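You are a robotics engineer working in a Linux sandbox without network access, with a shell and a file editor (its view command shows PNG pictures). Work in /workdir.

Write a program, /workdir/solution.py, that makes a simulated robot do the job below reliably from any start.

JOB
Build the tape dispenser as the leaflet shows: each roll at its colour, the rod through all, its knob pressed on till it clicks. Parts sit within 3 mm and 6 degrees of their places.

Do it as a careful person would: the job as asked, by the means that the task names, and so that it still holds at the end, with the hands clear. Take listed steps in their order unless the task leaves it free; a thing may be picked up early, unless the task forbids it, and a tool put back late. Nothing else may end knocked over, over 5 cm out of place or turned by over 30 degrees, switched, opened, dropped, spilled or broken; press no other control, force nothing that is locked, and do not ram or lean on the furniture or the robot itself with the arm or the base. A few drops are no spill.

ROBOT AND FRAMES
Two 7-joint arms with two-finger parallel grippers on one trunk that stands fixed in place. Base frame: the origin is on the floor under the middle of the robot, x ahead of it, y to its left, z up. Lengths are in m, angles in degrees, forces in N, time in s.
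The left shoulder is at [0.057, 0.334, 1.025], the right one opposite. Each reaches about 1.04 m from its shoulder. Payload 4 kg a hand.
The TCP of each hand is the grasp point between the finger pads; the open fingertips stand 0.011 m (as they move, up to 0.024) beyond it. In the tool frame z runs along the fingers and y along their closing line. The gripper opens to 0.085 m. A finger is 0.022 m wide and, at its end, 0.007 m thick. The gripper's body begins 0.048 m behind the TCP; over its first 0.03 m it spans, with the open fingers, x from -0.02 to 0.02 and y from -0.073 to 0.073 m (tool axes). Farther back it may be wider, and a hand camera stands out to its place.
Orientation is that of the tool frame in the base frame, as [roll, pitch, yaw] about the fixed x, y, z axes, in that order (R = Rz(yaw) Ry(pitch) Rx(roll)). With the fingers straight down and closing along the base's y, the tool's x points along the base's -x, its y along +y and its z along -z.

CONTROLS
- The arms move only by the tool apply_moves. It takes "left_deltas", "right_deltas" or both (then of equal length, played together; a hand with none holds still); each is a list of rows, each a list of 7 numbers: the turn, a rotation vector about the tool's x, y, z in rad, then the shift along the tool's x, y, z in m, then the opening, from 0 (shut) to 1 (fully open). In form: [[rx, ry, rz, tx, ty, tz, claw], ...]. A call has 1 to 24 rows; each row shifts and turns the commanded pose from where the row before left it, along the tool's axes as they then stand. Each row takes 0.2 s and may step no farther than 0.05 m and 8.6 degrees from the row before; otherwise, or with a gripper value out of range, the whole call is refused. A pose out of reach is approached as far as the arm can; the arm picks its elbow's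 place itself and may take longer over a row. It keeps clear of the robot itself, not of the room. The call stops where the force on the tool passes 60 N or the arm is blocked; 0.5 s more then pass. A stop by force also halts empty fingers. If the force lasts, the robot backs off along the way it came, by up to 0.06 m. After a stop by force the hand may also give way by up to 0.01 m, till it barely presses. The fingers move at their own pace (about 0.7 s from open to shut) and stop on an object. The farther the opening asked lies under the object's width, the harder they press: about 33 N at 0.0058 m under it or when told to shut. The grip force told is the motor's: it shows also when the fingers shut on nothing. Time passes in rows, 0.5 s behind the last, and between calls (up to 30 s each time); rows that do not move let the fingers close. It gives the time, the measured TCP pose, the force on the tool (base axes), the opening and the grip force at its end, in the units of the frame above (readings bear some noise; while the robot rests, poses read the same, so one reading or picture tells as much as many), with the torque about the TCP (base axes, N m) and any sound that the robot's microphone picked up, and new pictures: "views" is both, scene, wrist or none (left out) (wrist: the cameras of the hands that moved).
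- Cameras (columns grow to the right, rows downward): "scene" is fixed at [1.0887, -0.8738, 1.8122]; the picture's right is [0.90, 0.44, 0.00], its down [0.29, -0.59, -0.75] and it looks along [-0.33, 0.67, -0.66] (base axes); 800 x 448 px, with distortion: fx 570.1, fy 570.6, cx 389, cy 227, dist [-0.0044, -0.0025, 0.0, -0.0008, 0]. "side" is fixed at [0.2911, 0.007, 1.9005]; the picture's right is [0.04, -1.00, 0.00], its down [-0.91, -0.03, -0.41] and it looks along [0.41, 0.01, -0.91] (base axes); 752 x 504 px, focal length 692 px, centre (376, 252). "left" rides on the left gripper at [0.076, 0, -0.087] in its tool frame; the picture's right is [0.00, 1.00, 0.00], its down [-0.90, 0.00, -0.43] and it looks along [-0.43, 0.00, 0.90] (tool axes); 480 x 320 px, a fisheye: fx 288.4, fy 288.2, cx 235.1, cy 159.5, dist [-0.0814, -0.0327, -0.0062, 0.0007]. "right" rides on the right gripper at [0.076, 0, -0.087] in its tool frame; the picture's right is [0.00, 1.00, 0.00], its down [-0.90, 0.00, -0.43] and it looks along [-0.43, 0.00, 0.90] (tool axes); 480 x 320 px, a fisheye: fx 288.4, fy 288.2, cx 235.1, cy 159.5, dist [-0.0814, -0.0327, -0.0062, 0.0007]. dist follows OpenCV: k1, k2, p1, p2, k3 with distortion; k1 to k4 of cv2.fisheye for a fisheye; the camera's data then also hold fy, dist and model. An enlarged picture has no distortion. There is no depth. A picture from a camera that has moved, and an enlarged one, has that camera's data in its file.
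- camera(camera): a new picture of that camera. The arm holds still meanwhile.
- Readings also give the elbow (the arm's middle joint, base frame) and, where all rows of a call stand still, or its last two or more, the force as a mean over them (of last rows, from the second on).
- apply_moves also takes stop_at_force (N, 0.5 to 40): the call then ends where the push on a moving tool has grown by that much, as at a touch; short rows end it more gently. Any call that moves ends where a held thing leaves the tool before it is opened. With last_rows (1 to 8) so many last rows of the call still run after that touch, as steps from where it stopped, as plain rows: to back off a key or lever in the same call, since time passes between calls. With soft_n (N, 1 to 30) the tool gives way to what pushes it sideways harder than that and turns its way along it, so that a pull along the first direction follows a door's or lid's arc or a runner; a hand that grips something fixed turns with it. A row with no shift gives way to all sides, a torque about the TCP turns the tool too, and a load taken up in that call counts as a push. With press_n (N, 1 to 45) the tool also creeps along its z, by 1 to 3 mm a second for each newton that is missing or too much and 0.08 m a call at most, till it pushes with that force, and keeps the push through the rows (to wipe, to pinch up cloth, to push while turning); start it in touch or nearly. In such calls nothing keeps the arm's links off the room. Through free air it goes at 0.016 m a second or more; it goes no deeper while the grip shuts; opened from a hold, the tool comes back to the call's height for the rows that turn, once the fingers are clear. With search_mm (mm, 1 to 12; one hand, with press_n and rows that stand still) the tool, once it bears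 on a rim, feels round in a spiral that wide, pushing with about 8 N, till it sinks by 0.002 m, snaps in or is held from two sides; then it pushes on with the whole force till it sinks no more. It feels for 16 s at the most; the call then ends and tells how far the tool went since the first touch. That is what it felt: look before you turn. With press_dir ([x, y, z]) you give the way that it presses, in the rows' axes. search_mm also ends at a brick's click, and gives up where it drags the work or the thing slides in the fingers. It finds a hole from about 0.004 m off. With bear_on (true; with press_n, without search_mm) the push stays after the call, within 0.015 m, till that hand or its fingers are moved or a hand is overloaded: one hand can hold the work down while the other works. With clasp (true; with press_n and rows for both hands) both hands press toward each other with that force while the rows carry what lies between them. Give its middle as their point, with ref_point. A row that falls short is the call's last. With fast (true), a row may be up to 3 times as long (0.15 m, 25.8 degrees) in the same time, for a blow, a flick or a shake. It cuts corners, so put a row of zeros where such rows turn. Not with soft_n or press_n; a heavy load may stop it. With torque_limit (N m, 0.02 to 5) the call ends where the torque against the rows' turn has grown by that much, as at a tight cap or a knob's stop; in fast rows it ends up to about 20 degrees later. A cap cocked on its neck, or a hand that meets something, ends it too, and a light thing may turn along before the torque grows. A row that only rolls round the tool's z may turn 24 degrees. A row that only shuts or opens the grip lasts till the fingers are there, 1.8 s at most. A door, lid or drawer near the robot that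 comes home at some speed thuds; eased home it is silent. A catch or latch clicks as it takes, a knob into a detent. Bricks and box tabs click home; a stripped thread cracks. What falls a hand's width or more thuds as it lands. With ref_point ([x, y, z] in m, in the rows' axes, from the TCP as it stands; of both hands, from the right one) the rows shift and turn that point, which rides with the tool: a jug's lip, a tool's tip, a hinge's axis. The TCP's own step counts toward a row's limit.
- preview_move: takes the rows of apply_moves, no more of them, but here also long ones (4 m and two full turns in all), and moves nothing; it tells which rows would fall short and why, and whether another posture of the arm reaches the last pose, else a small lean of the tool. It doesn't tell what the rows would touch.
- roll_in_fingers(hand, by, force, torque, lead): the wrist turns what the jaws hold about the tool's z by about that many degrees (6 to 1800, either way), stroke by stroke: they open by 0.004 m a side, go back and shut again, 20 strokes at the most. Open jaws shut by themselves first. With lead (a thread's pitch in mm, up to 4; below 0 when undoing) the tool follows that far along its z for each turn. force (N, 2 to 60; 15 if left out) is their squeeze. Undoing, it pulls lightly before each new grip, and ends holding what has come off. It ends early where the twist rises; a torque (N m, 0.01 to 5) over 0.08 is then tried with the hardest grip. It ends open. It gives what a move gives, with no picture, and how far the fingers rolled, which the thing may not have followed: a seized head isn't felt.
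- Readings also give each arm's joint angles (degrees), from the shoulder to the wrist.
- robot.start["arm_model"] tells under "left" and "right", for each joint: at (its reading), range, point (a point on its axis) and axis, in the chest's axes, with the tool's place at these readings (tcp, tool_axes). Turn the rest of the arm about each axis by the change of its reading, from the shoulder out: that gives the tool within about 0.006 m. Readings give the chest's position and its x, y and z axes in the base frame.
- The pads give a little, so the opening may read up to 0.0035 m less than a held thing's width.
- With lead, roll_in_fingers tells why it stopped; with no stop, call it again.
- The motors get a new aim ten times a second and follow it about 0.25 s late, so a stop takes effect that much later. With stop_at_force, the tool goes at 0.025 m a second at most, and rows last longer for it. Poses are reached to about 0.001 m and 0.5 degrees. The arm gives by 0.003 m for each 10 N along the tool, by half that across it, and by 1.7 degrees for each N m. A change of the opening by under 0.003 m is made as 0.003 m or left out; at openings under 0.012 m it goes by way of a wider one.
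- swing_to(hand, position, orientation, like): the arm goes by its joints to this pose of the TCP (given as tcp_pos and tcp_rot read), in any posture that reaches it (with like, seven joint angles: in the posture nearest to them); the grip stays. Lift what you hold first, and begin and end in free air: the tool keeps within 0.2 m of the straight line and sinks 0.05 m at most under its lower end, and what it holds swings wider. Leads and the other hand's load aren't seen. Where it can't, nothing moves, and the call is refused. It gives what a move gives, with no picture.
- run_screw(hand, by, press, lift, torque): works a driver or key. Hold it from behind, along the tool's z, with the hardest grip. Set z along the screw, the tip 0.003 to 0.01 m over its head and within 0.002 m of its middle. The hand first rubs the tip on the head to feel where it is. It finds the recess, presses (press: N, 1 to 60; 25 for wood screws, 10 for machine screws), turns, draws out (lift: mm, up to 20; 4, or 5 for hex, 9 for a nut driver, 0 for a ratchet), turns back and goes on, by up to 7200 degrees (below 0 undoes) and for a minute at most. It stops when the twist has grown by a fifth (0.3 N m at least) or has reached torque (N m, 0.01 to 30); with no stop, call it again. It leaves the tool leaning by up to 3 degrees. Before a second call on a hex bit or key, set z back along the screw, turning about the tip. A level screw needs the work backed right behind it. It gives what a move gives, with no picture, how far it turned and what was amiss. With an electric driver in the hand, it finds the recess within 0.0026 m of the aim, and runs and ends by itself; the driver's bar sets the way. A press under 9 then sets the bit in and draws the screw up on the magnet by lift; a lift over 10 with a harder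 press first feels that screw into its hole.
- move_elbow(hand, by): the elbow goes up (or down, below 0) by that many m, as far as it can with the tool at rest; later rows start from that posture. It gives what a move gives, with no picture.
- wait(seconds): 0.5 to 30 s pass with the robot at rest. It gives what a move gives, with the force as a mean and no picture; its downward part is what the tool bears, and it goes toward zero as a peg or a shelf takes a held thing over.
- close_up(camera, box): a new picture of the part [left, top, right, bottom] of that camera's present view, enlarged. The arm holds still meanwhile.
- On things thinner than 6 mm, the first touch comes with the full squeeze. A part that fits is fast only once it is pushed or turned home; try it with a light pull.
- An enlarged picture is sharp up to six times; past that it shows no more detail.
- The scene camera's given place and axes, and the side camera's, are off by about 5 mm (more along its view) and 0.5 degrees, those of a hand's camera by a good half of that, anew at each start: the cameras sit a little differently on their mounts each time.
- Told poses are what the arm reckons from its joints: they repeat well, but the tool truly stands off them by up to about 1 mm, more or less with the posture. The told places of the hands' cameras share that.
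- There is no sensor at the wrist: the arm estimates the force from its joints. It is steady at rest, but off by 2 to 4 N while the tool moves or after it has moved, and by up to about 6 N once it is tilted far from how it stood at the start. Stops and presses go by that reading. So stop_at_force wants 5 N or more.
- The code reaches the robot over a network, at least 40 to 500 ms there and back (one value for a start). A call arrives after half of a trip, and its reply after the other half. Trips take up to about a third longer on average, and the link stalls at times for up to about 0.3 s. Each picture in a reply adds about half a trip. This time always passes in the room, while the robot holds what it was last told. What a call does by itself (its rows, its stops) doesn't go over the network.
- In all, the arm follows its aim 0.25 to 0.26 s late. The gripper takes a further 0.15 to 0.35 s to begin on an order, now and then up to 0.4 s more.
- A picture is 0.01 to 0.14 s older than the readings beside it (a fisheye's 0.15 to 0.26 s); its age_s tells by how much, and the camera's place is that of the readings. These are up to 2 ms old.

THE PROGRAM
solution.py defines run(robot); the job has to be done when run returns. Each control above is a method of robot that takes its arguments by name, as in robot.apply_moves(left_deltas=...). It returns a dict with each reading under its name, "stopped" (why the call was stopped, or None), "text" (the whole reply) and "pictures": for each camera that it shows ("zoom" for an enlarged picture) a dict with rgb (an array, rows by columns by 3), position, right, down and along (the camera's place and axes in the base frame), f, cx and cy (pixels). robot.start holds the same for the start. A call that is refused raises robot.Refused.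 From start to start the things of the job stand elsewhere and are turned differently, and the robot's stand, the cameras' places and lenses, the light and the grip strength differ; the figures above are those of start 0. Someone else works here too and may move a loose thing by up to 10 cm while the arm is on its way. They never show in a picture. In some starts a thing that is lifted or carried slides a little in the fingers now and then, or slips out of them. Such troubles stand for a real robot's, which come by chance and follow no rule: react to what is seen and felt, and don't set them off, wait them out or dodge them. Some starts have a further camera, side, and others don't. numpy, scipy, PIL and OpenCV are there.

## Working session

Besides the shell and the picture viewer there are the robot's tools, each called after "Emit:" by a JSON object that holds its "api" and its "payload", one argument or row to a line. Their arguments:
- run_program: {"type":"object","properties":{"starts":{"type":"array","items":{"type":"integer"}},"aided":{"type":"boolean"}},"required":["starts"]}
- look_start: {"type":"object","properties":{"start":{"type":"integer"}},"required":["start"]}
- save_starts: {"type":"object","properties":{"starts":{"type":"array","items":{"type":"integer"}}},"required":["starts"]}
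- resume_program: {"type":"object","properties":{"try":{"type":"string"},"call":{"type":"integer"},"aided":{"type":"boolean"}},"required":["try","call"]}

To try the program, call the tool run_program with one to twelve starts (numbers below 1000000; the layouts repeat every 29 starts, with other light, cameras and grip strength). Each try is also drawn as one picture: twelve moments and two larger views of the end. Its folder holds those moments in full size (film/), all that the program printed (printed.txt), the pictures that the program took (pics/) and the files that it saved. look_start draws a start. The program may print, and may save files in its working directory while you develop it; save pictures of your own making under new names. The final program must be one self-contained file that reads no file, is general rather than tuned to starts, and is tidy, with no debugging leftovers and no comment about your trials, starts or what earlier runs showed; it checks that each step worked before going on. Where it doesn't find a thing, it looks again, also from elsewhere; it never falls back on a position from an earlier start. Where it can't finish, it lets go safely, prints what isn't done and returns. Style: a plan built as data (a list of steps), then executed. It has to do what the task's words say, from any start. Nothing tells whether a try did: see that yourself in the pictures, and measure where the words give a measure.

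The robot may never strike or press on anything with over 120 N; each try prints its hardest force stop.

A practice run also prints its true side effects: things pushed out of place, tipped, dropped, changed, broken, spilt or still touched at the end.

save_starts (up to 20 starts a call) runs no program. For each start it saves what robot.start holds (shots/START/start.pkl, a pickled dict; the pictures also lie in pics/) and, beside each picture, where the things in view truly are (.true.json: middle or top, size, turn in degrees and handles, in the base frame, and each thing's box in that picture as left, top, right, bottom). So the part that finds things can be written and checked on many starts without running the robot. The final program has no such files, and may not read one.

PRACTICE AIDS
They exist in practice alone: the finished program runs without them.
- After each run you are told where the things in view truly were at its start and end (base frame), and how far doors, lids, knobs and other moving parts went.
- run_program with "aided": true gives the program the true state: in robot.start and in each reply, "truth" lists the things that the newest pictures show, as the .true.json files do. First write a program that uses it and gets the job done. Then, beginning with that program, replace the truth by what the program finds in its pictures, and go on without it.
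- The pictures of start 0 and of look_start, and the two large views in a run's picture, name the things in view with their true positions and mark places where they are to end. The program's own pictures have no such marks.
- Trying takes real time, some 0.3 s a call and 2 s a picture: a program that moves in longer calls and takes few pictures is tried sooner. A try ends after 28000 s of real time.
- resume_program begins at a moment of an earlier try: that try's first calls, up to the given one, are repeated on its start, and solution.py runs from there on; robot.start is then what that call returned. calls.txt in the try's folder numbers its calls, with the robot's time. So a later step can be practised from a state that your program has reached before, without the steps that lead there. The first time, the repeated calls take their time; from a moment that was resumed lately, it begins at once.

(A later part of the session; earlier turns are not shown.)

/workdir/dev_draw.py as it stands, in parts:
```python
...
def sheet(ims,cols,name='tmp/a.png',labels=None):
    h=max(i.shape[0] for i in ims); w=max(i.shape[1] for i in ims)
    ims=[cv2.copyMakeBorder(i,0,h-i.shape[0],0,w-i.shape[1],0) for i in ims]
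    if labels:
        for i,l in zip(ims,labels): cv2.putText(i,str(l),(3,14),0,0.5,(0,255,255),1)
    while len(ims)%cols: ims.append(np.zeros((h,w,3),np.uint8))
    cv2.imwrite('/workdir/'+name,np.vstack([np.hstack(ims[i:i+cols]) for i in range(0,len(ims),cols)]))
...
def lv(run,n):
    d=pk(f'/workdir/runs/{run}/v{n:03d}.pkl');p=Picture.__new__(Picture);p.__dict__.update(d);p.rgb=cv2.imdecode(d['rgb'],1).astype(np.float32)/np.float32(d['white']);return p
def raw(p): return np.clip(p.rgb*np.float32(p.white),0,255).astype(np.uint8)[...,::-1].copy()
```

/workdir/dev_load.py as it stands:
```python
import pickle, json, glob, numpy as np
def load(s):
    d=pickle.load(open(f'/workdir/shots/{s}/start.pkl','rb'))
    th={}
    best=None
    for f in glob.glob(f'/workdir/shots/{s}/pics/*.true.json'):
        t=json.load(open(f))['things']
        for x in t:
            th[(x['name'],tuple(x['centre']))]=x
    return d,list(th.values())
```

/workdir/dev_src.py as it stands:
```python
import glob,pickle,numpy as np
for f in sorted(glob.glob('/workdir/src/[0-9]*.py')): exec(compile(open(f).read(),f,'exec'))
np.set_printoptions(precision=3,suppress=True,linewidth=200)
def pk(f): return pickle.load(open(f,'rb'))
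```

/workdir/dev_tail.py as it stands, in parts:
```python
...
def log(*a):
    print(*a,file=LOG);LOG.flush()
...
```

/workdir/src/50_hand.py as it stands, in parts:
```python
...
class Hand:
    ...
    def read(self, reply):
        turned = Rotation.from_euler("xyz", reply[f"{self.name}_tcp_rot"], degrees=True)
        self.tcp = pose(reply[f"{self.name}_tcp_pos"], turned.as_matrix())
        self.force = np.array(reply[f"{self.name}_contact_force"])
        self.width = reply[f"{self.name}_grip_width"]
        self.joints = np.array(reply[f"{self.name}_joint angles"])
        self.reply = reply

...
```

Emit:
{"api": "run_program", "payload": {
  "starts": [1,2,3,4,5,6,7,8],
  "aided": true
}}

```text
start 1: the program ran to its end; ended at 26 s after 24 calls; force stops 0; side effects: none; picture: runs/013_start1/film.png
truly, at the start (base frame, m): dispenser base middle [0.721, 0.155, 0.752], turned -87.0 degrees; partition middle [0.712, 0.507, 0.771], turned -89.0 degrees; partition middle [0.712, 0.469, 0.771], turned -89.0 degrees; partition middle [0.712, 0.431, 0.771], turned -89.0 degrees; partition middle [0.713, 0.393, 0.771], turned -89.0 degrees; partition middle [0.713, 0.355, 0.771], turned -89.0 degrees; partition middle [0.714, 0.317, 0.771], turned -89.0 degrees; satin roll middle [0.732, -0.185, 0.772], turned -96.0 degrees; satin roll middle [0.748, -0.033, 0.772], turned -96.0 degrees; satin roll middle [0.727, -0.236, 0.772], turned -96.0 degrees; satin roll middle [0.738, -0.135, 0.772], turned -96.0 degrees; satin roll middle [0.743, -0.084, 0.772], turned -96.0 degrees; steel rod middle [0.643, -0.126, 0.758], turned 174.0 degrees; rod knob middle [0.622, 0.365, 0.755], turned 1.0 degrees; satin roll tray middle [0.699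, -0.131, 0.749], turned -96.0 degrees; partition tray middle [0.678, 0.411, 0.748], turned -89.0 degrees
truly, at the end (base frame, m): dispenser base middle [0.721, 0.155, 0.752], turned -87.0 degrees; partition middle [0.712, 0.507, 0.771], turned -89.0 degrees; partition middle [0.712, 0.469, 0.771], turned -89.0 degrees; partition middle [0.712, 0.431, 0.771], turned -89.0 degrees; partition middle [0.713, 0.393, 0.771], turned -89.0 degrees; partition middle [0.713, 0.355, 0.771], turned -89.0 degrees; partition middle [0.718, 0.317, 0.771], turned -90.0 degrees; satin roll middle [0.732, -0.185, 0.772], turned -96.0 degrees; satin roll middle [0.748, -0.033, 0.772], turned -96.0 degrees; satin roll middle [0.727, -0.236, 0.772], turned -96.0 degrees; satin roll middle [0.738, -0.135, 0.772], turned -96.0 degrees; satin roll middle [0.743, -0.084, 0.772], turned -96.0 degrees; steel rod middle [0.643, -0.126, 0.758], turned 174.0 degrees; rod knob middle [0.622, 0.365, 0.755], turned 1.0 degrees; partition tray middle [0.678, 0.411, 0.748], turned -89.0 degrees; dispenser leaflet middle [0.972, 0.133, 0.873], turned -82.0 degrees

start 2: the program ran to its end; ended at 317 s after 303 calls; force stops 0; side effects: none; picture: runs/013_start2/film.png
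truly, at the start (base frame, m): dispenser base middle [0.775, 0.095, 0.752], turned -85.0 degrees; partition middle [0.705, 0.46, 0.771], turned -93.0 degrees; partition middle [0.703, 0.422, 0.771], turned -93.0 degrees; partition middle [0.701, 0.384, 0.771], turned -93.0 degrees; partition middle [0.699, 0.346, 0.771], turned -93.0 degrees; partition middle [0.697, 0.308, 0.771], turned -93.0 degrees; partition middle [0.695, 0.27, 0.771], turned -93.0 degrees; satin roll middle [0.732, -0.231, 0.772], turned -81.0 degrees; satin roll middle [0.707, -0.08, 0.772], turned -81.0 degrees; satin roll middle [0.741, -0.281, 0.772], turned -81.0 degrees; satin roll middle [0.724, -0.181, 0.772], turned -81.0 degrees; satin roll middle [0.715, -0.13, 0.772], turned -81.0 degrees; steel rod middle [0.63, -0.197, 0.758], turned -171.0 degrees; rod knob middle [0.606, 0.324, 0.755], turned -3.0 degrees; satin roll tray middle [0.686, -0.187, 0.749], turned -81.0 degrees; partition tray middle [0.665, 0.367, 0.748], turned -93.0 degrees
truly, at the end (base frame, m): dispenser base middle [0.78, 0.098, 0.752], turned -84.0 degrees; partition middle [0.772, 0.184, 0.775], turned -84.0 degrees; partition middle [0.776, 0.149, 0.775], turned -84.0 degrees; partition middle [0.779, 0.115, 0.775], turned -84.0 degrees; partition middle [0.782, 0.08, 0.775], turned -84.0 degrees; partition middle [0.785, 0.046, 0.775], turned -84.0 degrees; partition middle [0.789, 0.012, 0.775], turned -84.0 degrees; satin roll middle [0.773, 0.166, 0.782], turned -84.0 degrees; satin roll middle [0.777, 0.132, 0.782], turned -84.0 degrees; satin roll middle [0.78, 0.1, 0.782], turned -84.0 degrees; satin roll middle [0.784, 0.064, 0.782], turned -84.0 degrees; satin roll middle [0.787, 0.029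, 0.782], turned -84.0 degrees; steel rod middle [0.78, 0.094, 0.785], turned -175.0 degrees; rod knob middle [0.77, 0.2, 0.785], turned -175.0 degrees; partition tray middle [0.666, 0.369, 0.748], turned -93.0 degrees; satin roll tray middle [0.685, -0.187, 0.749], turned -80.0 degrees

start 3: the program ran to its end; ended at 342 s after 277 calls; force stops 0; side effects: dispenser rod is still touched; picture: runs/013_start3/film.png
truly, at the start (base frame, m): dispenser base middle [0.744, 0.101, 0.752], turned -97.0 degrees; partition middle [0.716, 0.457, 0.771], turned -97.0 degrees; partition middle [0.711, 0.419, 0.771], turned -97.0 degrees; partition middle [0.706, 0.382, 0.771], turned -97.0 degrees; partition middle [0.701, 0.344, 0.771], turned -97.0 degrees; partition middle [0.697, 0.306, 0.771], turned -97.0 degrees; partition middle [0.692, 0.269, 0.771], turned -97.0 degrees; satin roll middle [0.72, -0.226, 0.772], turned -89.0 degrees; satin roll middle [0.719, -0.073, 0.772], turned -89.0 degrees; satin roll middle [0.721, -0.277, 0.772], turned -89.0 degrees; satin roll middle [0.72, -0.175, 0.772], turned -89.0 degrees; satin roll middle [0.719, -0.124, 0.772], turned -89.0 degrees; steel rod middle [0.625, -0.177, 0.758], turned -179.0 degrees; rod knob middle [0.607, 0.329, 0.755], turned -7.0 degrees; partition tray middle [0.669, 0.367, 0.748], turned -97.0 degrees
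truly, at the end (base frame, m): dispenser base middle [0.744, 0.101, 0.752], turned -98.0 degrees; partition middle [0.756, 0.186, 0.775], turned -98.0 degrees; partition middle [0.752, 0.152, 0.775], turned -98.0 degrees; partition middle [0.747, 0.118, 0.775], turned -98.0 degrees; partition middle [0.742, 0.083, 0.775], turned -98.0 degrees; partition middle [0.737, 0.049, 0.775], turned -98.0 degrees; partition middle [0.732, 0.015, 0.775], turned -98.0 degrees; satin roll middle [0.754, 0.17, 0.782], turned -101.0 degrees; satin roll middle [0.749, 0.135, 0.782], turned -98.0 degrees; satin roll middle [0.744, 0.099, 0.782], turned -98.0 degrees; satin roll middle [0.739, 0.064, 0.782], turned -98.0 degrees; satin roll middle [0.735, 0.031, 0.782], turned -98.0 degrees; steel rod middle [0.744, 0.097, 0.786], turned 170.0 degrees; rod knob middle [0.608, 0.387, 0.755], turned 14.0 degrees; partition tray middle [0.669, 0.367, 0.748], turned -97.0 degrees; satin roll tray middle [0.681, -0.176, 0.749], turned -89.0 degrees

start 4: the program ran to its end; ended at 45 s after 45 calls; force stops 0; side effects: none; picture: runs/013_start4/film.png
truly, at the start (base frame, m): dispenser base middle [0.77, -0.009, 0.752], turned -80.0 degrees; partition middle [0.735, 0.355, 0.771], turned -90.0 degrees; partition middle [0.735, 0.317, 0.771], turned -90.0 degrees; partition middle [0.735, 0.279, 0.771], turned -90.0 degrees; partition middle [0.735, 0.241, 0.771], turned -90.0 degrees; partition middle [0.735, 0.203, 0.771], turned -90.0 degrees; partition middle [0.735, 0.165, 0.771], turned -90.0 degrees; satin roll middle [0.729, -0.346, 0.772], turned -101.0 degrees; satin roll middle [0.757, -0.196, 0.772], turned -101.0 degrees; satin roll middle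 [0.72, -0.397, 0.772], turned -101.0 degrees; satin roll middle [0.739, -0.296, 0.772], turned -101.0 degrees; satin roll middle [0.748, -0.246, 0.772], turned -101.0 degrees; steel rod middle [0.645, -0.28, 0.758], turned 169.0 degrees; rod knob middle [0.643, 0.214, 0.755], turned 0.0 degrees; satin roll tray middle [0.701, -0.289, 0.749], turned -101.0 degrees
truly, at the end (base frame, m): dispenser base middle [0.769, -0.01, 0.752], turned -80.0 degrees; partition middle [0.735, 0.355, 0.771], turned -90.0 degrees; partition middle [0.735, 0.317, 0.771], turned -90.0 degrees; partition middle [0.735, 0.279, 0.771], turned -90.0 degrees; partition middle [0.735, 0.243, 0.771], turned -90.0 degrees; partition middle [0.736, 0.22, 0.774], turned -90.0 degrees; partition middle [0.784, -0.095, 0.775], turned -80.0 degrees; satin roll middle [0.729, -0.346, 0.772], turned -101.0 degrees; satin roll middle [0.757, -0.196, 0.772], turned -101.0 degrees; satin roll middle [0.72, -0.397, 0.772], turned -101.0 degrees; satin roll middle [0.739, -0.296, 0.772], turned -101.0 degrees; satin roll middle [0.748, -0.246, 0.772], turned -101.0 degrees; steel rod middle [0.645, -0.28, 0.758], turned 169.0 degrees; rod knob middle [0.643, 0.214, 0.755], turned 0.0 degrees; partition tray middle [0.7, 0.26, 0.748], turned -90.0 degrees; satin roll tray middle [0.701, -0.289, 0.749], turned -101.0 degrees

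start 5: the program ran to its end; ended at 311 s after 303 calls; force stops 0; side effects: none; picture: runs/013_start5/film.png
truly, at the start (base frame, m): dispenser base middle [0.766, -0.003, 0.752], turned -77.0 degrees; partition middle [0.739, 0.359, 0.771], turned -92.0 degrees; partition middle [0.737, 0.321, 0.771], turned -92.0 degrees; partition middle [0.736, 0.283, 0.771], turned -92.0 degrees; partition middle [0.734, 0.245, 0.771], turned -92.0 degrees; partition middle [0.733, 0.207, 0.771], turned -92.0 degrees; partition middle [0.731, 0.169, 0.771], turned -92.0 degrees; satin roll middle [0.718, -0.332, 0.772], turned -83.0 degrees; satin roll middle [0.698, -0.18, 0.772], turned -83.0 degrees; satin roll middle [0.725, -0.383, 0.772], turned -83.0 degrees; satin roll middle [0.711, -0.281, 0.772], turned -83.0 degrees; satin roll middle [0.705, -0.231, 0.772], turned -83.0 degrees; steel rod middle [0.617, -0.295, 0.758], turned -173.0 degrees; rod knob middle [0.642, 0.221, 0.755], turned -2.0 degrees; partition tray middle [0.7, 0.265, 0.748], turned -92.0 degrees; satin roll tray middle [0.673, -0.286, 0.749], turned -83.0 degrees
truly, at the end (base frame, m): dispenser base middle [0.77, -0.004, 0.752], turned -78.0 degrees; partition middle [0.751, 0.081, 0.775], turned -78.0 degrees; partition middle [0.759, 0.047, 0.775], turned -78.0 degrees; partition middle [0.767, 0.013, 0.775], turned -78.0 degrees; partition middle [0.774, -0.021, 0.775], turned -78.0 degrees; partition middle [0.782, -0.055, 0.775], turned -78.0 degrees; partition middle [0.789, -0.088, 0.775], turned -78.0 degrees; satin roll middle [0.755, 0.064, 0.782], turned -78.0 degrees; satin roll middle [0.763, 0.03, 0.782], turned -78.0 degrees; satin roll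 middle [0.77, -0.004, 0.782], turned -78.0 degrees; satin roll middle [0.777, -0.037, 0.782], turned -78.0 degrees; satin roll middle [0.785, -0.071, 0.782], turned -78.0 degrees; steel rod middle [0.77, -0.007, 0.785], turned -167.0 degrees; rod knob middle [0.746, 0.097, 0.785], turned 13.0 degrees; satin roll tray middle [0.673, -0.286, 0.749], turned -83.0 degrees; partition tray middle [0.701, 0.266, 0.748], turned -92.0 degrees

start 6: the program ran to its end; ended at 332 s after 303 calls; force stops 0; side effects: none; picture: runs/013_start6/film.png
truly, at the start (base frame, m): dispenser base middle [0.776, 0.036, 0.752], turned -95.0 degrees; partition middle [0.773, 0.401, 0.771], turned -93.0 degrees; partition middle [0.771, 0.363, 0.771], turned -93.0 degrees; partition middle [0.769, 0.325, 0.771], turned -93.0 degrees; partition middle [0.767, 0.287, 0.771], turned -93.0 degrees; partition middle [0.764, 0.249, 0.771], turned -93.0 degrees; partition middle [0.762, 0.211, 0.771], turned -93.0 degrees; satin roll middle [0.749, -0.295, 0.772], turned -96.0 degrees; satin roll middle [0.765, -0.143, 0.772], turned -96.0 degrees; satin roll middle [0.743, -0.346, 0.772], turned -96.0 degrees; satin roll middle [0.754, -0.244, 0.772], turned -96.0 degrees; satin roll middle [0.759, -0.194, 0.772], turned -96.0 degrees; steel rod middle [0.659, -0.235, 0.758], turned 174.0 degrees; rod knob middle [0.674, 0.265, 0.755], turned -3.0 degrees; satin roll tray middle [0.716, -0.24, 0.749], turned -96.0 degrees; partition tray middle [0.733, 0.308, 0.748], turned -93.0 degrees
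truly, at the end (base frame, m): dispenser base middle [0.78, 0.035, 0.752], turned -95.0 degrees; partition middle [0.788, 0.122, 0.775], turned -95.0 degrees; partition middle [0.785, 0.087, 0.775], turned -95.0 degrees; partition middle [0.782, 0.053, 0.775], turned -95.0 degrees; partition middle [0.779, 0.018, 0.775], turned -95.0 degrees; partition middle [0.775, -0.016, 0.775], turned -95.0 degrees; partition middle [0.772, -0.051, 0.775], turned -95.0 degrees; satin roll middle [0.786, 0.105, 0.782], turned -95.0 degrees; satin roll middle [0.783, 0.071, 0.782], turned -95.0 degrees; satin roll middle [0.78, 0.036, 0.782], turned -95.0 degrees; satin roll middle [0.777, 0.001, 0.782], turned -95.0 degrees; satin roll middle [0.774, -0.034, 0.782], turned -95.0 degrees; steel rod middle [0.779, 0.031, 0.785], turned 175.0 degrees; rod knob middle [0.789, 0.136, 0.785], turned -3.0 degrees; satin roll tray middle [0.715, -0.24, 0.749], turned -96.0 degrees; partition tray middle [0.735, 0.307, 0.748], turned -93.0 degrees

start 7: the program ran to its end; ended at 315 s after 305 calls; force stops 0; side effects: none; picture: runs/013_start7/film.png
truly, at the start (base frame, m): dispenser base middle [0.701, -0.009, 0.752], turned -88.0 degrees; partition middle [0.719, 0.349, 0.771], turned -95.0 degrees; partition middle [0.716, 0.312, 0.771], turned -95.0 degrees; partition middle [0.712, 0.274, 0.771], turned -95.0 degrees; partition middle [0.709, 0.236, 0.771], turned -95.0 degrees; partition middle [0.706, 0.198, 0.771], turned -95.0 degrees; partition middle [0.702, 0.16, 0.771], turned -95.0 degrees; satin roll middle [0.712, -0.339, 0.772], turned -97.0 degrees; satin roll middle [0.729, -0.187, 0.772], turned -97.0 degrees; satin roll middle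 [0.706, -0.39, 0.772], turned -97.0 degrees; satin roll middle [0.717, -0.288, 0.772], turned -97.0 degrees; satin roll middle [0.723, -0.238, 0.772], turned -97.0 degrees; steel rod middle [0.623, -0.279, 0.758], turned 173.0 degrees; rod knob middle [0.615, 0.217, 0.755], turned -5.0 degrees; satin roll tray middle [0.679, -0.284, 0.749], turned -97.0 degrees; partition tray middle [0.676, 0.258, 0.748], turned -95.0 degrees
truly, at the end (base frame, m): dispenser base middle [0.71, -0.001, 0.752], turned -89.0 degrees; partition middle [0.709, 0.085, 0.775], turned -89.0 degrees; partition middle [0.71, 0.051, 0.775], turned -89.0 degrees; partition middle [0.711, 0.017, 0.775], turned -89.0 degrees; partition middle [0.711, -0.018, 0.775], turned -89.0 degrees; partition middle [0.712, -0.053, 0.775], turned -89.0 degrees; partition middle [0.712, -0.087, 0.775], turned -89.0 degrees; satin roll middle [0.709, 0.068, 0.782], turned -89.0 degrees; satin roll middle [0.71, 0.034, 0.782], turned -89.0 degrees; satin roll middle [0.71, 0.0, 0.782], turned -89.0 degrees; satin roll middle [0.711, -0.035, 0.782], turned -89.0 degrees; satin roll middle [0.712, -0.07, 0.782], turned -89.0 degrees; steel rod middle [0.712, -0.004, 0.785], turned -179.0 degrees; rod knob middle [0.696, 0.115, 0.751], turned 105.0 degrees; satin roll tray middle [0.679, -0.284, 0.749], turned -97.0 degrees; partition tray middle [0.677, 0.258, 0.748], turned -95.0 degrees

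start 8: the program ran to its end; ended at 92 s after 66 calls; force stops 0; side effects: none; picture: runs/013_start8/film.png
truly, at the start (base frame, m): dispenser base middle [0.746, 0.105, 0.752], turned -89.0 degrees; partition middle [0.727, 0.452, 0.771], turned -89.0 degrees; partition middle [0.727, 0.414, 0.771], turned -89.0 degrees; partition middle [0.728, 0.376, 0.771], turned -89.0 degrees; partition middle [0.728, 0.338, 0.771], turned -89.0 degrees; partition middle [0.729, 0.3, 0.771], turned -89.0 degrees; partition middle [0.729, 0.262, 0.771], turned -89.0 degrees; satin roll middle [0.729, -0.242, 0.772], turned -75.0 degrees; satin roll middle [0.69, -0.094, 0.772], turned -75.0 degrees; satin roll middle [0.742, -0.291, 0.772], turned -75.0 degrees; satin roll middle [0.716, -0.193, 0.772], turned -75.0 degrees; satin roll middle [0.703, -0.143, 0.772], turned -75.0 degrees; steel rod middle [0.624, -0.218, 0.758], turned -165.0 degrees; rod knob middle [0.637, 0.31, 0.755], turned 1.0 degrees; satin roll tray middle [0.679, -0.203, 0.749], turned -75.0 degrees
truly, at the end (base frame, m): dispenser base middle [0.748, 0.104, 0.752], turned -89.0 degrees; partition middle [0.727, 0.452, 0.771], turned -89.0 degrees; partition middle [0.727, 0.414, 0.771], turned -89.0 degrees; partition middle [0.728, 0.376, 0.771], turned -89.0 degrees; partition middle [0.736, 0.313, 0.759], turned -157.0 degrees; partition middle [0.749, 0.052, 0.775], turned -89.0 degrees; partition middle [0.75, 0.017, 0.775], turned -89.0 degrees; satin roll middle [0.729, -0.242, 0.772], turned -75.0 degrees; satin roll middle [0.69, -0.094, 0.772], turned -75.0 degrees; satin roll middle [0.742, -0.291, 0.772], turned -75.0 degrees; satin roll middle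 [0.716, -0.193, 0.772], turned -75.0 degrees; satin roll middle [0.703, -0.143, 0.772], turned -75.0 degrees; steel rod middle [0.624, -0.218, 0.758], turned -165.0 degrees; rod knob middle [0.637, 0.31, 0.755], turned 1.0 degrees; partition tray middle [0.693, 0.357, 0.748], turned -89.0 degrees; satin roll tray middle [0.679, -0.203, 0.749], turned -75.0 degrees
```

```bash
cd /workdir && for s in 1 2 3 4 5 6 7 8; do echo "== $s"; grep -E "EVENT|DROPPED|SNAP|FAIL|REFUSED|heard|stopped|short" runs/013_start$s/log.txt | sed 's/q \[[^]]*\]//; s/the commanded pose is now the measured one//' | cut -c1-210 | head -12; done
```

```text
== 1
  #21 t26.1 apply l p [710.5 316.6 889.7] F [0.9, 2.3, -0.1] w 0.0  stopped in row 5 (left hand): the held thing left the tool; 
EVENT slid lifted partition [  4.13   0.27 -90.68] -90.0 0 0.0
DROPPED ition[712, 507, 771]y-89t0 ition[712, 469, 771]y-89t0 ition[712, 431, 771]y-89t0 ition[713, 393, 771]y-89t0 ition[713, 355, 771]y-89t0 ition[718, 317, 771]y-90t0
FAIL                                             ~~~~~~^^^^^^^^^^^^^^^^^^^
    if h.width<0.004: h.look();log('DROPPED',tr(name));raise Trouble('dropped')
== 2
  #293 t301.4 apply l p [769.6 224.5 808.7] F [-4.3, 24.2, 5.0] w 0.0  heard: snap
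  #293 t301.4 apply r p [790.6 -34.2 802.9] F [1.3, -23.6, 4.2] w 0.0  heard: snap
SNAP 24
== 3
EVENT slid carried partition [-2.48  0.43 -0.38] -98.0 0 0.0061
EVENT slid -0.0005 steel rod [-2.18 -0.43 -1.14] 171.0 90 0.0216
EVENT moved at grasp [607. 329. 755.   0.   0.  -7.] {'name': 'rod knob', 'centre': [0.608, 0.387, 0.755], 'size': [0.022, 0.022, 0.022], 'yaw': 14.0, 'tilt': 90, 'foot_top_z': [0.742, 0.768]}
EVENT slid lifted rod knob [ -8.55  58.37 -80.63] 14.0 90 0.0
DROPPED  knob[608, 387, 755]y14t90
FAIL                                             ~~~~~~^^^^^^^^^^^^^^^^^^^
    if h.width<0.004: h.look();log('DROPPED',tr(name));raise Trouble('dropped')
== 4
  #42 t44.5 apply l p [723.6 203.1 885. ] F [-0.1, -0.2, -0.7] w 0.0  stopped in row 5 (left hand): the held thing left the tool; 
EVENT slid lifted partition [  1.59  16.5  -87.3 ] -90.0 46 0.0
DROPPED ition[735, 355, 771]y-90t0 ition[735, 317, 771]y-90t0 ition[735, 279, 771]y-90t0 ition[735, 243, 771]y-90t5 ition[736, 220, 774]y-90t46 ition[784, -95, 775]y-80t0
FAIL                                             ~~~~~~^^^^^^^^^^^^^^^^^^^
    if h.width<0.004: h.look();log('DROPPED',tr(name));raise Trouble('dropped')
== 5
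  #258 t250.2 apply r p [ 832.2 -302.4  803.1] F [2.3, -1.0, -2.8] w 0.0215  stopped in row 5 (right hand): the force on the tool changed by as much as was asked; the commanded pose now lies on the row's line, 
  #293 t295.6 apply l p [744.6 121.3 807.3] F [-6.3, 24.2, 6.3] w 0.0  heard: snap
  #293 t295.6 apply r p [ 794.  -134.5  802.1] F [5.7, -21.2, 0.8] w 0.0  heard: snap
SNAP 24
== 6
EVENT slid carried partition [-0.84  0.31 -4.87] -95.0 0 0.0061
EVENT slid over partition [-0.66 -0.17 -4.78] -95.0 0 0.0061
  #114 t117.9 apply l p [778.7  86.4 807.4] F [-1.2, 0.0, 0.8] w 0.0061  stopped in row 6 (left hand): the force on the tool changed by as much as was asked; the commanded pose now lies on the row's line, as fa
EVENT slid carried satin roll [-0.08 -0.31 -6.4 ] -95.0 0 0.0199
  #293 t315.1 apply l p [787.1 164.2 808.5] F [1.0, 23.1, 3.0] w 0.0  heard: snap
  #293 t315.1 apply r p [768.1 -94.8 803.1] F [-3.2, -24.0, 3.0] w 0.0  heard: snap
SNAP 24
== 7
EVENT slid lifted partition [-2.48  0.08 -0.68] -95.0 0 0.0061
EVENT slid over partition [-2.47  0.42 -1.08] -88.0 0 0.0061
EVENT slid lifted partition [-2.68  0.62 -0.88] -95.0 0 0.0061
EVENT slid over partition [-2.51  0.57 -0.98] -88.0 0 0.0061
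  #295 t299.2 apply l p [712.1 100.9 814.9] F [-2.1, 2.5, 1.1] w 0.0  stops so far: 1 stopped in row 8 (left hand): the arm was blocked; 
  #295 t299.2 apply r p [ 713.9 -127.9  802.6] F [-2.5, -3.1, 2.4] w 0.0  stops so far: 1 stopped in row 8 (left hand): the arm was blocked; 
== 8
EVENT slid carried partition [-1.09  0.21 -4.89] -89.0 2 0.0059
EVENT slid over partition [-1.6  -0.03 -5.08] -89.0 2 0.0059
  #51 t73.5 apply l p [746.8  51.9 808.9] F [2.5, 1.7, 1.7] w 0.0059  stopped in row 6 (left hand): the force on the tool changed by as much as was asked; the commanded pose now lies on the row's line, as far a
  #63 t90.2 apply l p [724.7 337.8 889.1] F [2.9, 0.5, 1.4] w 0.0  stopped in row 5 (left hand): the held thing left the tool; 
EVENT slid lifted partition [  0.34  37.95 -90.15] -89.0 0 0.0
DROPPED ition[727, 452, 771]y-89t0 ition[727, 414, 771]y-89t0 ition[728, 376, 771]y-89t0 ition[736, 313, 759]y-157t90 ition[749, 52, 775]y-89t0 ition[750, 17, 775]y-89t0
FAIL                                             ~~~~~~^^^^^^^^^^^^^^^^^^^
    if h.width<0.004: h.look();log('DROPPED',tr(name));raise Trouble('dropped')
```

```bash
cd /workdir && grep -v "pic v" runs/013_start7/log.txt | sed 's/q \[[^]]*\]//' | tail -48 | head -32 | cut -c1-200; grep -v "pic v" runs/013_start2/log.txt | sed 's/q \[[^]]*\]//' | grep -A17 "held on" | tail -15| cut -c1-200; python3 - <<'E'
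from dev_draw import *
ims=[]
for s in (1,4,8,3):
    n=len(glob.glob(f'runs/013_start{s}/v*.pkl'));ims.append(raw(lv(f'013_start{s}',n)))
sheet([cv2.resize(i,None,fx=1.5,fy=1.5) for i in ims],2)
E
```

```text
base [ 0.33 -0.28  0.28  0.    0.   -0.22] 0.8977272727272727
  #265 t261.1 apply l p [ 602.1  300.6 1000.7] F [-1.3, -2.7, -0.5] w 0.0851 
  #267 t264.8 apply l p [618.  227.5 837. ] F [0.5, 1.4, 0.2] w 0.0365 
  #271 t268.2 apply l p [618.  227.5 777. ] F [0.5, 0.7, -0.3] w 0.0365 
SCENE down  base[702, -10, 752]y-88t0  tray[676, 258, 748]y-95t0  tray[679, -284, 749]y-97t0 l rod[703, -15, 785]y-178t90  knob[615, 217, 755]y-5t90
  #273 t269.7 apply l p [617.9 227.5 777. ] F [0.6, 1.0, -0.1] w 0.0217 
  #274 t271.3 apply l p [618.2 227.9 857.6] F [-0.5, 0.6, -0.7] w 0.0217 
SCENE lifted  base[702, -10, 752]y-88t0  tray[677, 258, 748]y-95t0  tray[679, -284, 749]y-97t0 l rod[703, -15, 785]y-178t90  knob[618, 218, 835]y-5t90
held lifted rod knob [ 0.61  0.38 -1.1 ] -5.0 90 0.0217
  #277 t273.6 apply l p [699.8 135.5 838.8] F [-0.5, 0.3, -0.8] w 0.0217 
  #278 t274.8 apply l p [700.  135.2 809.2] F [0.8, -0.3, -0.4] w 0.0217 
SCENE aim  base[702, -10, 752]y-88t0  tray[677, 258, 748]y-95t0  tray[679, -284, 749]y-97t0 l rod[703, -15, 785]y-179t90  knob[700, 125, 787]y2t90
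held aim rod knob [-0.27  0.07 -0.7 ] 2.0 90 0.0217
  #281 t278.2 apply l p [702.2 107.9 808.9] F [-1.2, 6.8, 0.4] w 0.0217 
SCENE on  base[702, -10, 752]y-88t0  tray[677, 258, 748]y-95t0  tray[679, -284, 749]y-97t0 l rod[704, -20, 785]y-179t90  knob[702, 98, 787]y-1t90
held on rod knob [-0.43  0.22 -0.33] -1.0 90 0.0217
  #283 t279.4 apply l p [700.9 101.9 808.6] F [-0.4, 0.4, -1.3] w 0.0323 
  #284 t280.6 apply r p [ 707.3 -125.6  800.8] F [-2.2, -0.7, 1.4] w 0.0315 
  #285 t282.0 apply l p [700.1 127.4 808.2] F [-0.9, -1.0, 0.1] w 0.0323 
  #285 t282.0 apply r p [ 708.2 -150.9  800.6] F [-2.6, 0.7, 0.6] w 0.0315 
  #286 t283.3 apply l p [700.1 127.4 808.2] F [-0.9, -1.1, 0.0] w 0.0 
  #287 t284.5 apply r p [ 708.1 -150.8  800.7] F [-2.5, 0.8, 0.6] w 0.0 
  #288 t285.6 apply l p [700.6 122.2 808.6] F [0.0, 1.1, -1.4] w 0.0 
  #288 t285.6 apply r p [ 708.1 -146.9  800.7] F [-2.6, 0.3, 1.0] w 0.0 
SCENE behind  base[702, -10, 752]y-88t0  tray[677, 258, 748]y-95t0  tray[679, -284, 749]y-97t0 l rod[703, -15, 785]y-178t90  knob[696, 106, 751]y106t180
  #290 t287.9 apply l p [701.3 112.  808.6] F [0.3, 5.7, 1.9] w 0.0 
  #290 t287.9 apply r p [ 708.6 -137.3  800.8] F [-2.6, -6.2, 2.0] w 0.0 
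  #291 t290.1 apply l p [702.1 111.7 808.7] F [0.2, 11.7, 2.8] w 0.0 
  #291 t290.1 apply r p [ 709.  -137.1  801. ] F [-3.0, -12.1, 2.9] w 0.0 
  #292 t292.2 apply l p [703.9 102.3 813.3] F [-3.5, 15.6, 9.2] w 0.0 
  #292 t292.2 apply r p [ 709.8 -130.1  801.4] F [-2.8, -17.6, 1.6] w 0.0 
  #293 t294.4 apply l p [705.5 101.7 813.5] F [-3.8, 23.3, 10.4] w 0.0 
  #285 t288.9 apply l p [766.2 235.1 807.6] F [-1.5, -0.4, -1.5] w 0.0317 
  #285 t288.9 apply r p [785.9 -41.6 802.7] F [-0.1, -0.6, 0.9] w 0.0317 
  #286 t290.2 apply l p [766.3 235.1 807.7] F [-1.3, -0.4, -1.5] w 0.0 
  #287 t291.4 apply r p [785.9 -41.6 802.6] F [-0.2, -0.6, 0.9] w 0.0 
  #288 t292.6 apply l p [766.7 230.7 807.6] F [-1.4, 0.5, 0.5] w 0.0 
  #288 t292.6 apply r p [785.4 -37.9 802.6] F [0.6, -1.2, 2.4] w 0.0 
SCENE behind  base[778, 98, 752]y-85t0  tray[666, 369, 748]y-93t0  tray[685, -187, 749]y-80t0 l rod[779, 94, 785]y-175t90  knob[769, 201, 784]y-175t90
  #290 t294.9 apply l p [767.4 227.3 808. ] F [-1.3, 5.5, 0.8] w 0.0 
  #290 t294.9 apply r p [786.1 -34.2 802.2] F [-0.7, -7.0, 2.8] w 0.0 
  #291 t297.0 apply l p [768.2 226.7 807.9] F [-3.1, 11.0, 1.7] w 0.0 
  #291 t297.0 apply r p [787.4 -34.5 802.6] F [-0.4, -12.2, 3.6] w 0.0 
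  #292 t299.2 apply l p [768.8 225.9 808.3] F [-4.8, 16.6, 2.6] w 0.0 
  #292 t299.2 apply r p [788.3 -34.4 802.7] F [0.1, -18.9, 4.4] w 0.0 
  #293 t301.4 apply l p [769.6 224.5 808.7] F [-4.3, 24.2, 5.0] w 0.0  heard: snap
  #293 t301.4 apply r p [790.6 -34.2 802.9] F [1.3, -23.6, 4.2] w 0.0  heard: snap
```

View /workdir/tmp/a.png

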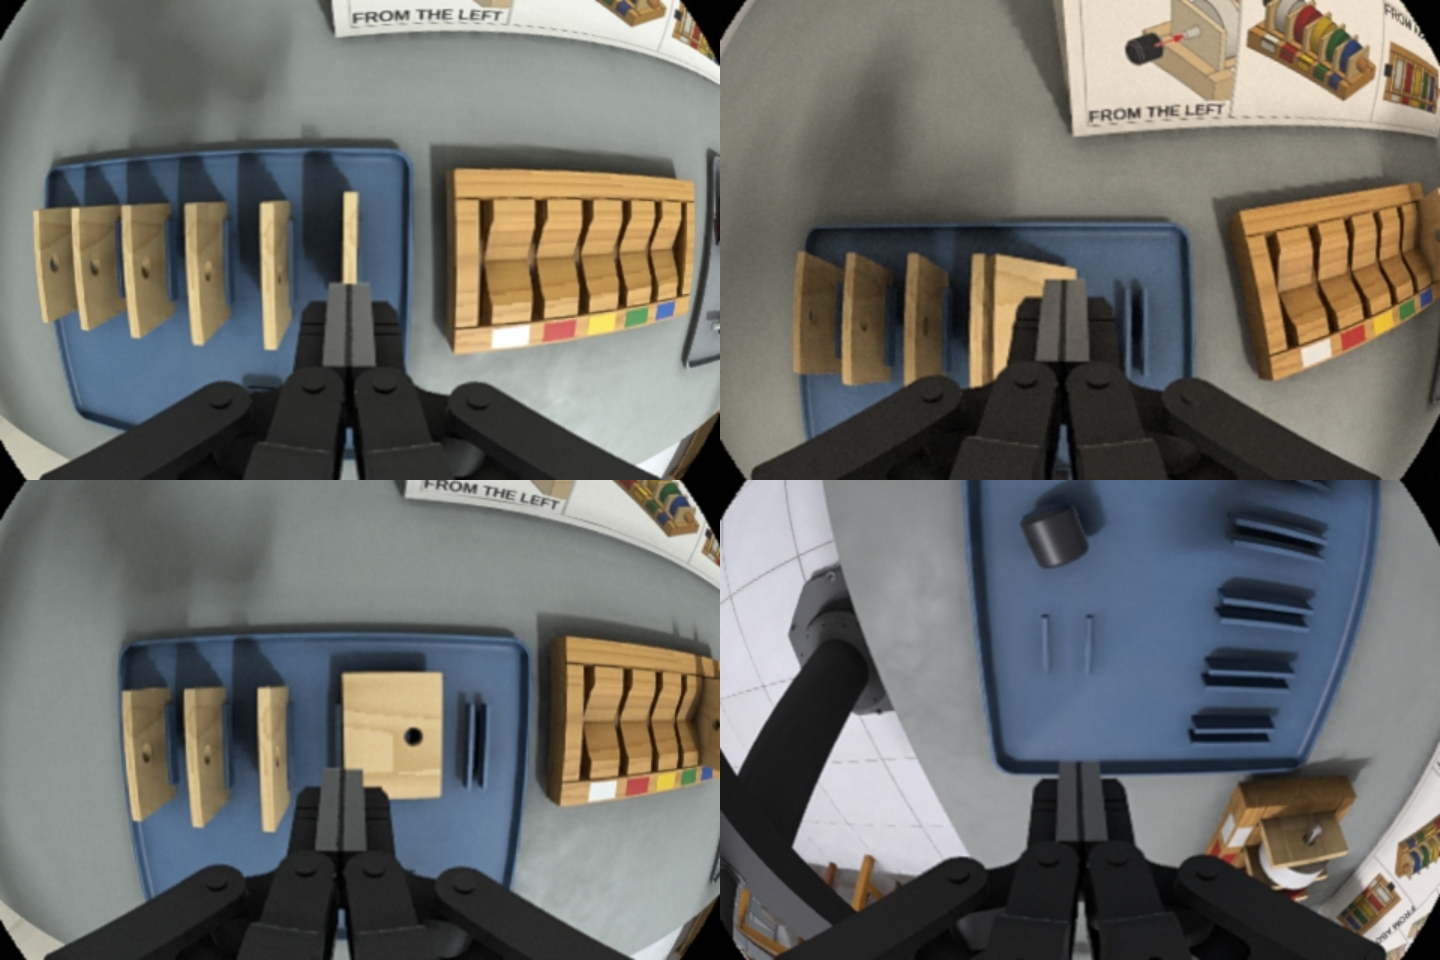

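```bash
cd /workdir && python3 - <<'E'
from dev_load import *
d,t=load(0)
print(d['arm_model']['left']['range'])
for x in t:
    if 'tray' in x['name'] or 'leaflet' in x['name']: print(x)
import re
for s in (2,3,5,6,7):
    txt=open(f'runs/013_start{s}/log.txt').read()
    for h in 'lr':
        q=np.array([list(map(int,m.split())) for m in re.findall(r'apply '+h+r' p .* q \[([^]]*)\]',txt)]);print(s,h,q.min(0),q.max(0))
    P=np.array([list(map(float,m.split())) for m in re.findall(r'PLACED \[([^]]*)\]',txt)]);print('  placed max',abs(P[:6]).max(0),abs(P[6:]).max(0))
    print('  base',re.findall(r'base \[.*\] (\d\.\d\d)',txt),re.findall(r'calib (\d\.\d\d)',txt),re.findall(r'depth \[ *\S+ +\S+ +(\S+)',txt))
E
grep -B1 -A3 "#258" runs/013_start5/log.txt | cut -c1-420
```

```text
[[-175.0, 175.0], [-126.0, 126.0], [-175.0, 175.0], [2.0, 145.0], [-175.0, 175.0], [-117.0, 117.0], [-175.0, 175.0]]
{'name': 'satin roll tray', 'centre': [0.701, -0.259, 0.749], 'size': [0.27, 0.2, 0.019], 'yaw': -94.0, 'tilt': 0, 'foot_top_z': [0.74, 0.759], 'box': [-26, 195, 24, 261]}
2 l [-19  18  -9  39 -30   5 -88] [ 43  65  20 100   9  78  17]
2 r [ -1  18  -5  39 -59 -18 -75] [ 66  73  47 107   5  82  17]
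  placed max [1.26 1.33 0.5  0.   0.   0.25] [1.45 2.87 1.23 0.   0.   2.27]
  base ['0.91', '0.95', '0.92', '0.87', '0.86', '0.89', '0.53', '0.64', '0.68', '0.60', '0.70', '0.90', '0.91', '0.90', '0.83'] ['0.80', '0.80'] ['44.01', '43.96', '43.72', '44.19', '44.18']
3 l [-21  18 -12  55 -24  25 -62] [32 59  9 99 11 65 19]
3 r [  3  18  -1  43 -71 -38 -85] [ 78  86  77 116   3  83  20]
  placed max [1.37 0.56 0.67 0.   0.   0.45] [2.01 1.09 0.88 0.   0.   0.76]
  base ['0.98', '0.96', '0.96', '0.94', '0.84', '0.84', '0.43', '0.52', '0.56', '0.71', '0.80', '0.86', '0.91', '0.90'] ['0.97', '0.85'] ['44.', '44.04', '43.42', '44.45', '44.77']
5 l [   2   18    1   42  -45  -26 -100] [ 70  81  62 107   2  81  18]
5 r [-18  18  -9   1 -58  20 -60] [ 37  87  28 100   6  91  15]
  placed max [1.08 0.91 0.85 0.   0.   0.35] [1.31 0.73 1.29 0.   0.   0.19]
  base ['0.73', '0.78', '0.90', '0.85', '0.87', '0.88', '0.76', '0.88', '0.69', '0.79', '0.80', '0.87', '0.94', '0.90', '0.82'] ['0.87', '0.81'] ['43.93', '44.45', '44.11', '43.94', '44.']
6 l [ -9  18  -5  44 -30  15 -79] [ 43  64  15 100   8  71  10]
6 r [ -6  18  -1  44 -54 -14 -84] [ 65  72  46 104   6  74   5]
  placed max [1.   1.05 0.81 0.   0.   0.12] [0.56 0.69 1.96 0.   0.   0.17]
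  base ['0.89', '0.91', '0.91', '0.95', '0.87', '0.87', '0.53', '0.65', '0.50', '0.71', '0.79', '0.88', '0.90', '0.90', '0.80'] ['0.91', '0.87'] ['44.07', '43.93', '46.36', '43.56', '44.37']
7 l [ -8  18  -9  44 -27  19 -98] [49 64 15 99 15 80  5]
7 r [-18  18   0  44 -41  28 -82] [42 67 10 99 12 82 -2]
  placed max [1.41 0.55 0.58 0.   0.   0.28] [0.34 1.04 0.8  0.   0.   0.34]
  base ['0.93', '0.96', '0.96', '0.85', '0.83', '0.83', '0.72', '0.83', '0.67', '0.76', '0.77', '0.89', '0.91', '0.89', '0.83'] ['0.85', '0.94'] ['43.55', '43.13', '42.72', '42.93', '42.89']
base [ 0.65 -0.24  0.4   0.    0.    0.16] 0.9431818181818182
  #258 t250.2 apply r p [ 832.2 -302.4  803.1] F [2.3, -1.0, -2.8] w 0.0215 q [-10  83  20  10 -56  85 -56] stopped in row 5 (right hand): the force on the tool changed by as much as was asked; the commanded pose now lies on the row's line, as far along as the tool got
SCENE -0.18  base[767, -3, 752]y-77t0  tray[700, 265, 748]y-92t0  tray[673, -286, 749]y-83t0 l rod[812, -193, 787]y-167t90  knob[642, 222, 755]y-2t90
held -0.18 steel rod [-0.84  0.35 -0.85] -167.0 90 0.0215
  #260 t255.2 apply r p [ 808.8 -202.7  801.2] F [3.5, -0.9, -0.2] w 0.0215 q [  1  72  18  38 -55  71 -48]
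```

```bash
cd /workdir && python3 - <<'E'
from dev_draw import *
ims=[]
for s in range(1,9):
    for n in (3,6):
        p=lv(f'013_start{s}',n);ims.append(np.clip(p.rgb*128,0,255).astype(np.uint8)[...,::-1].copy())
sheet(ims,4)
print([t for t in lv('013_start1',3).truth if 'tray' in t['name'] or 'leaf' in t['name']])
E
```

```text
[{'name': 'partition tray', 'centre': [0.678, 0.411, 0.748], 'size': [0.26, 0.2, 0.016], 'yaw': -89.0, 'tilt': 0, 'foot_top_z': [0.74, 0.756]}, {'name': 'satin roll tray', 'centre': [0.699, -0.131, 0.749], 'size': [0.27, 0.2, 0.019], 'yaw': -96.0, 'tilt': 0, 'foot_top_z': [0.74, 0.759]}]
```

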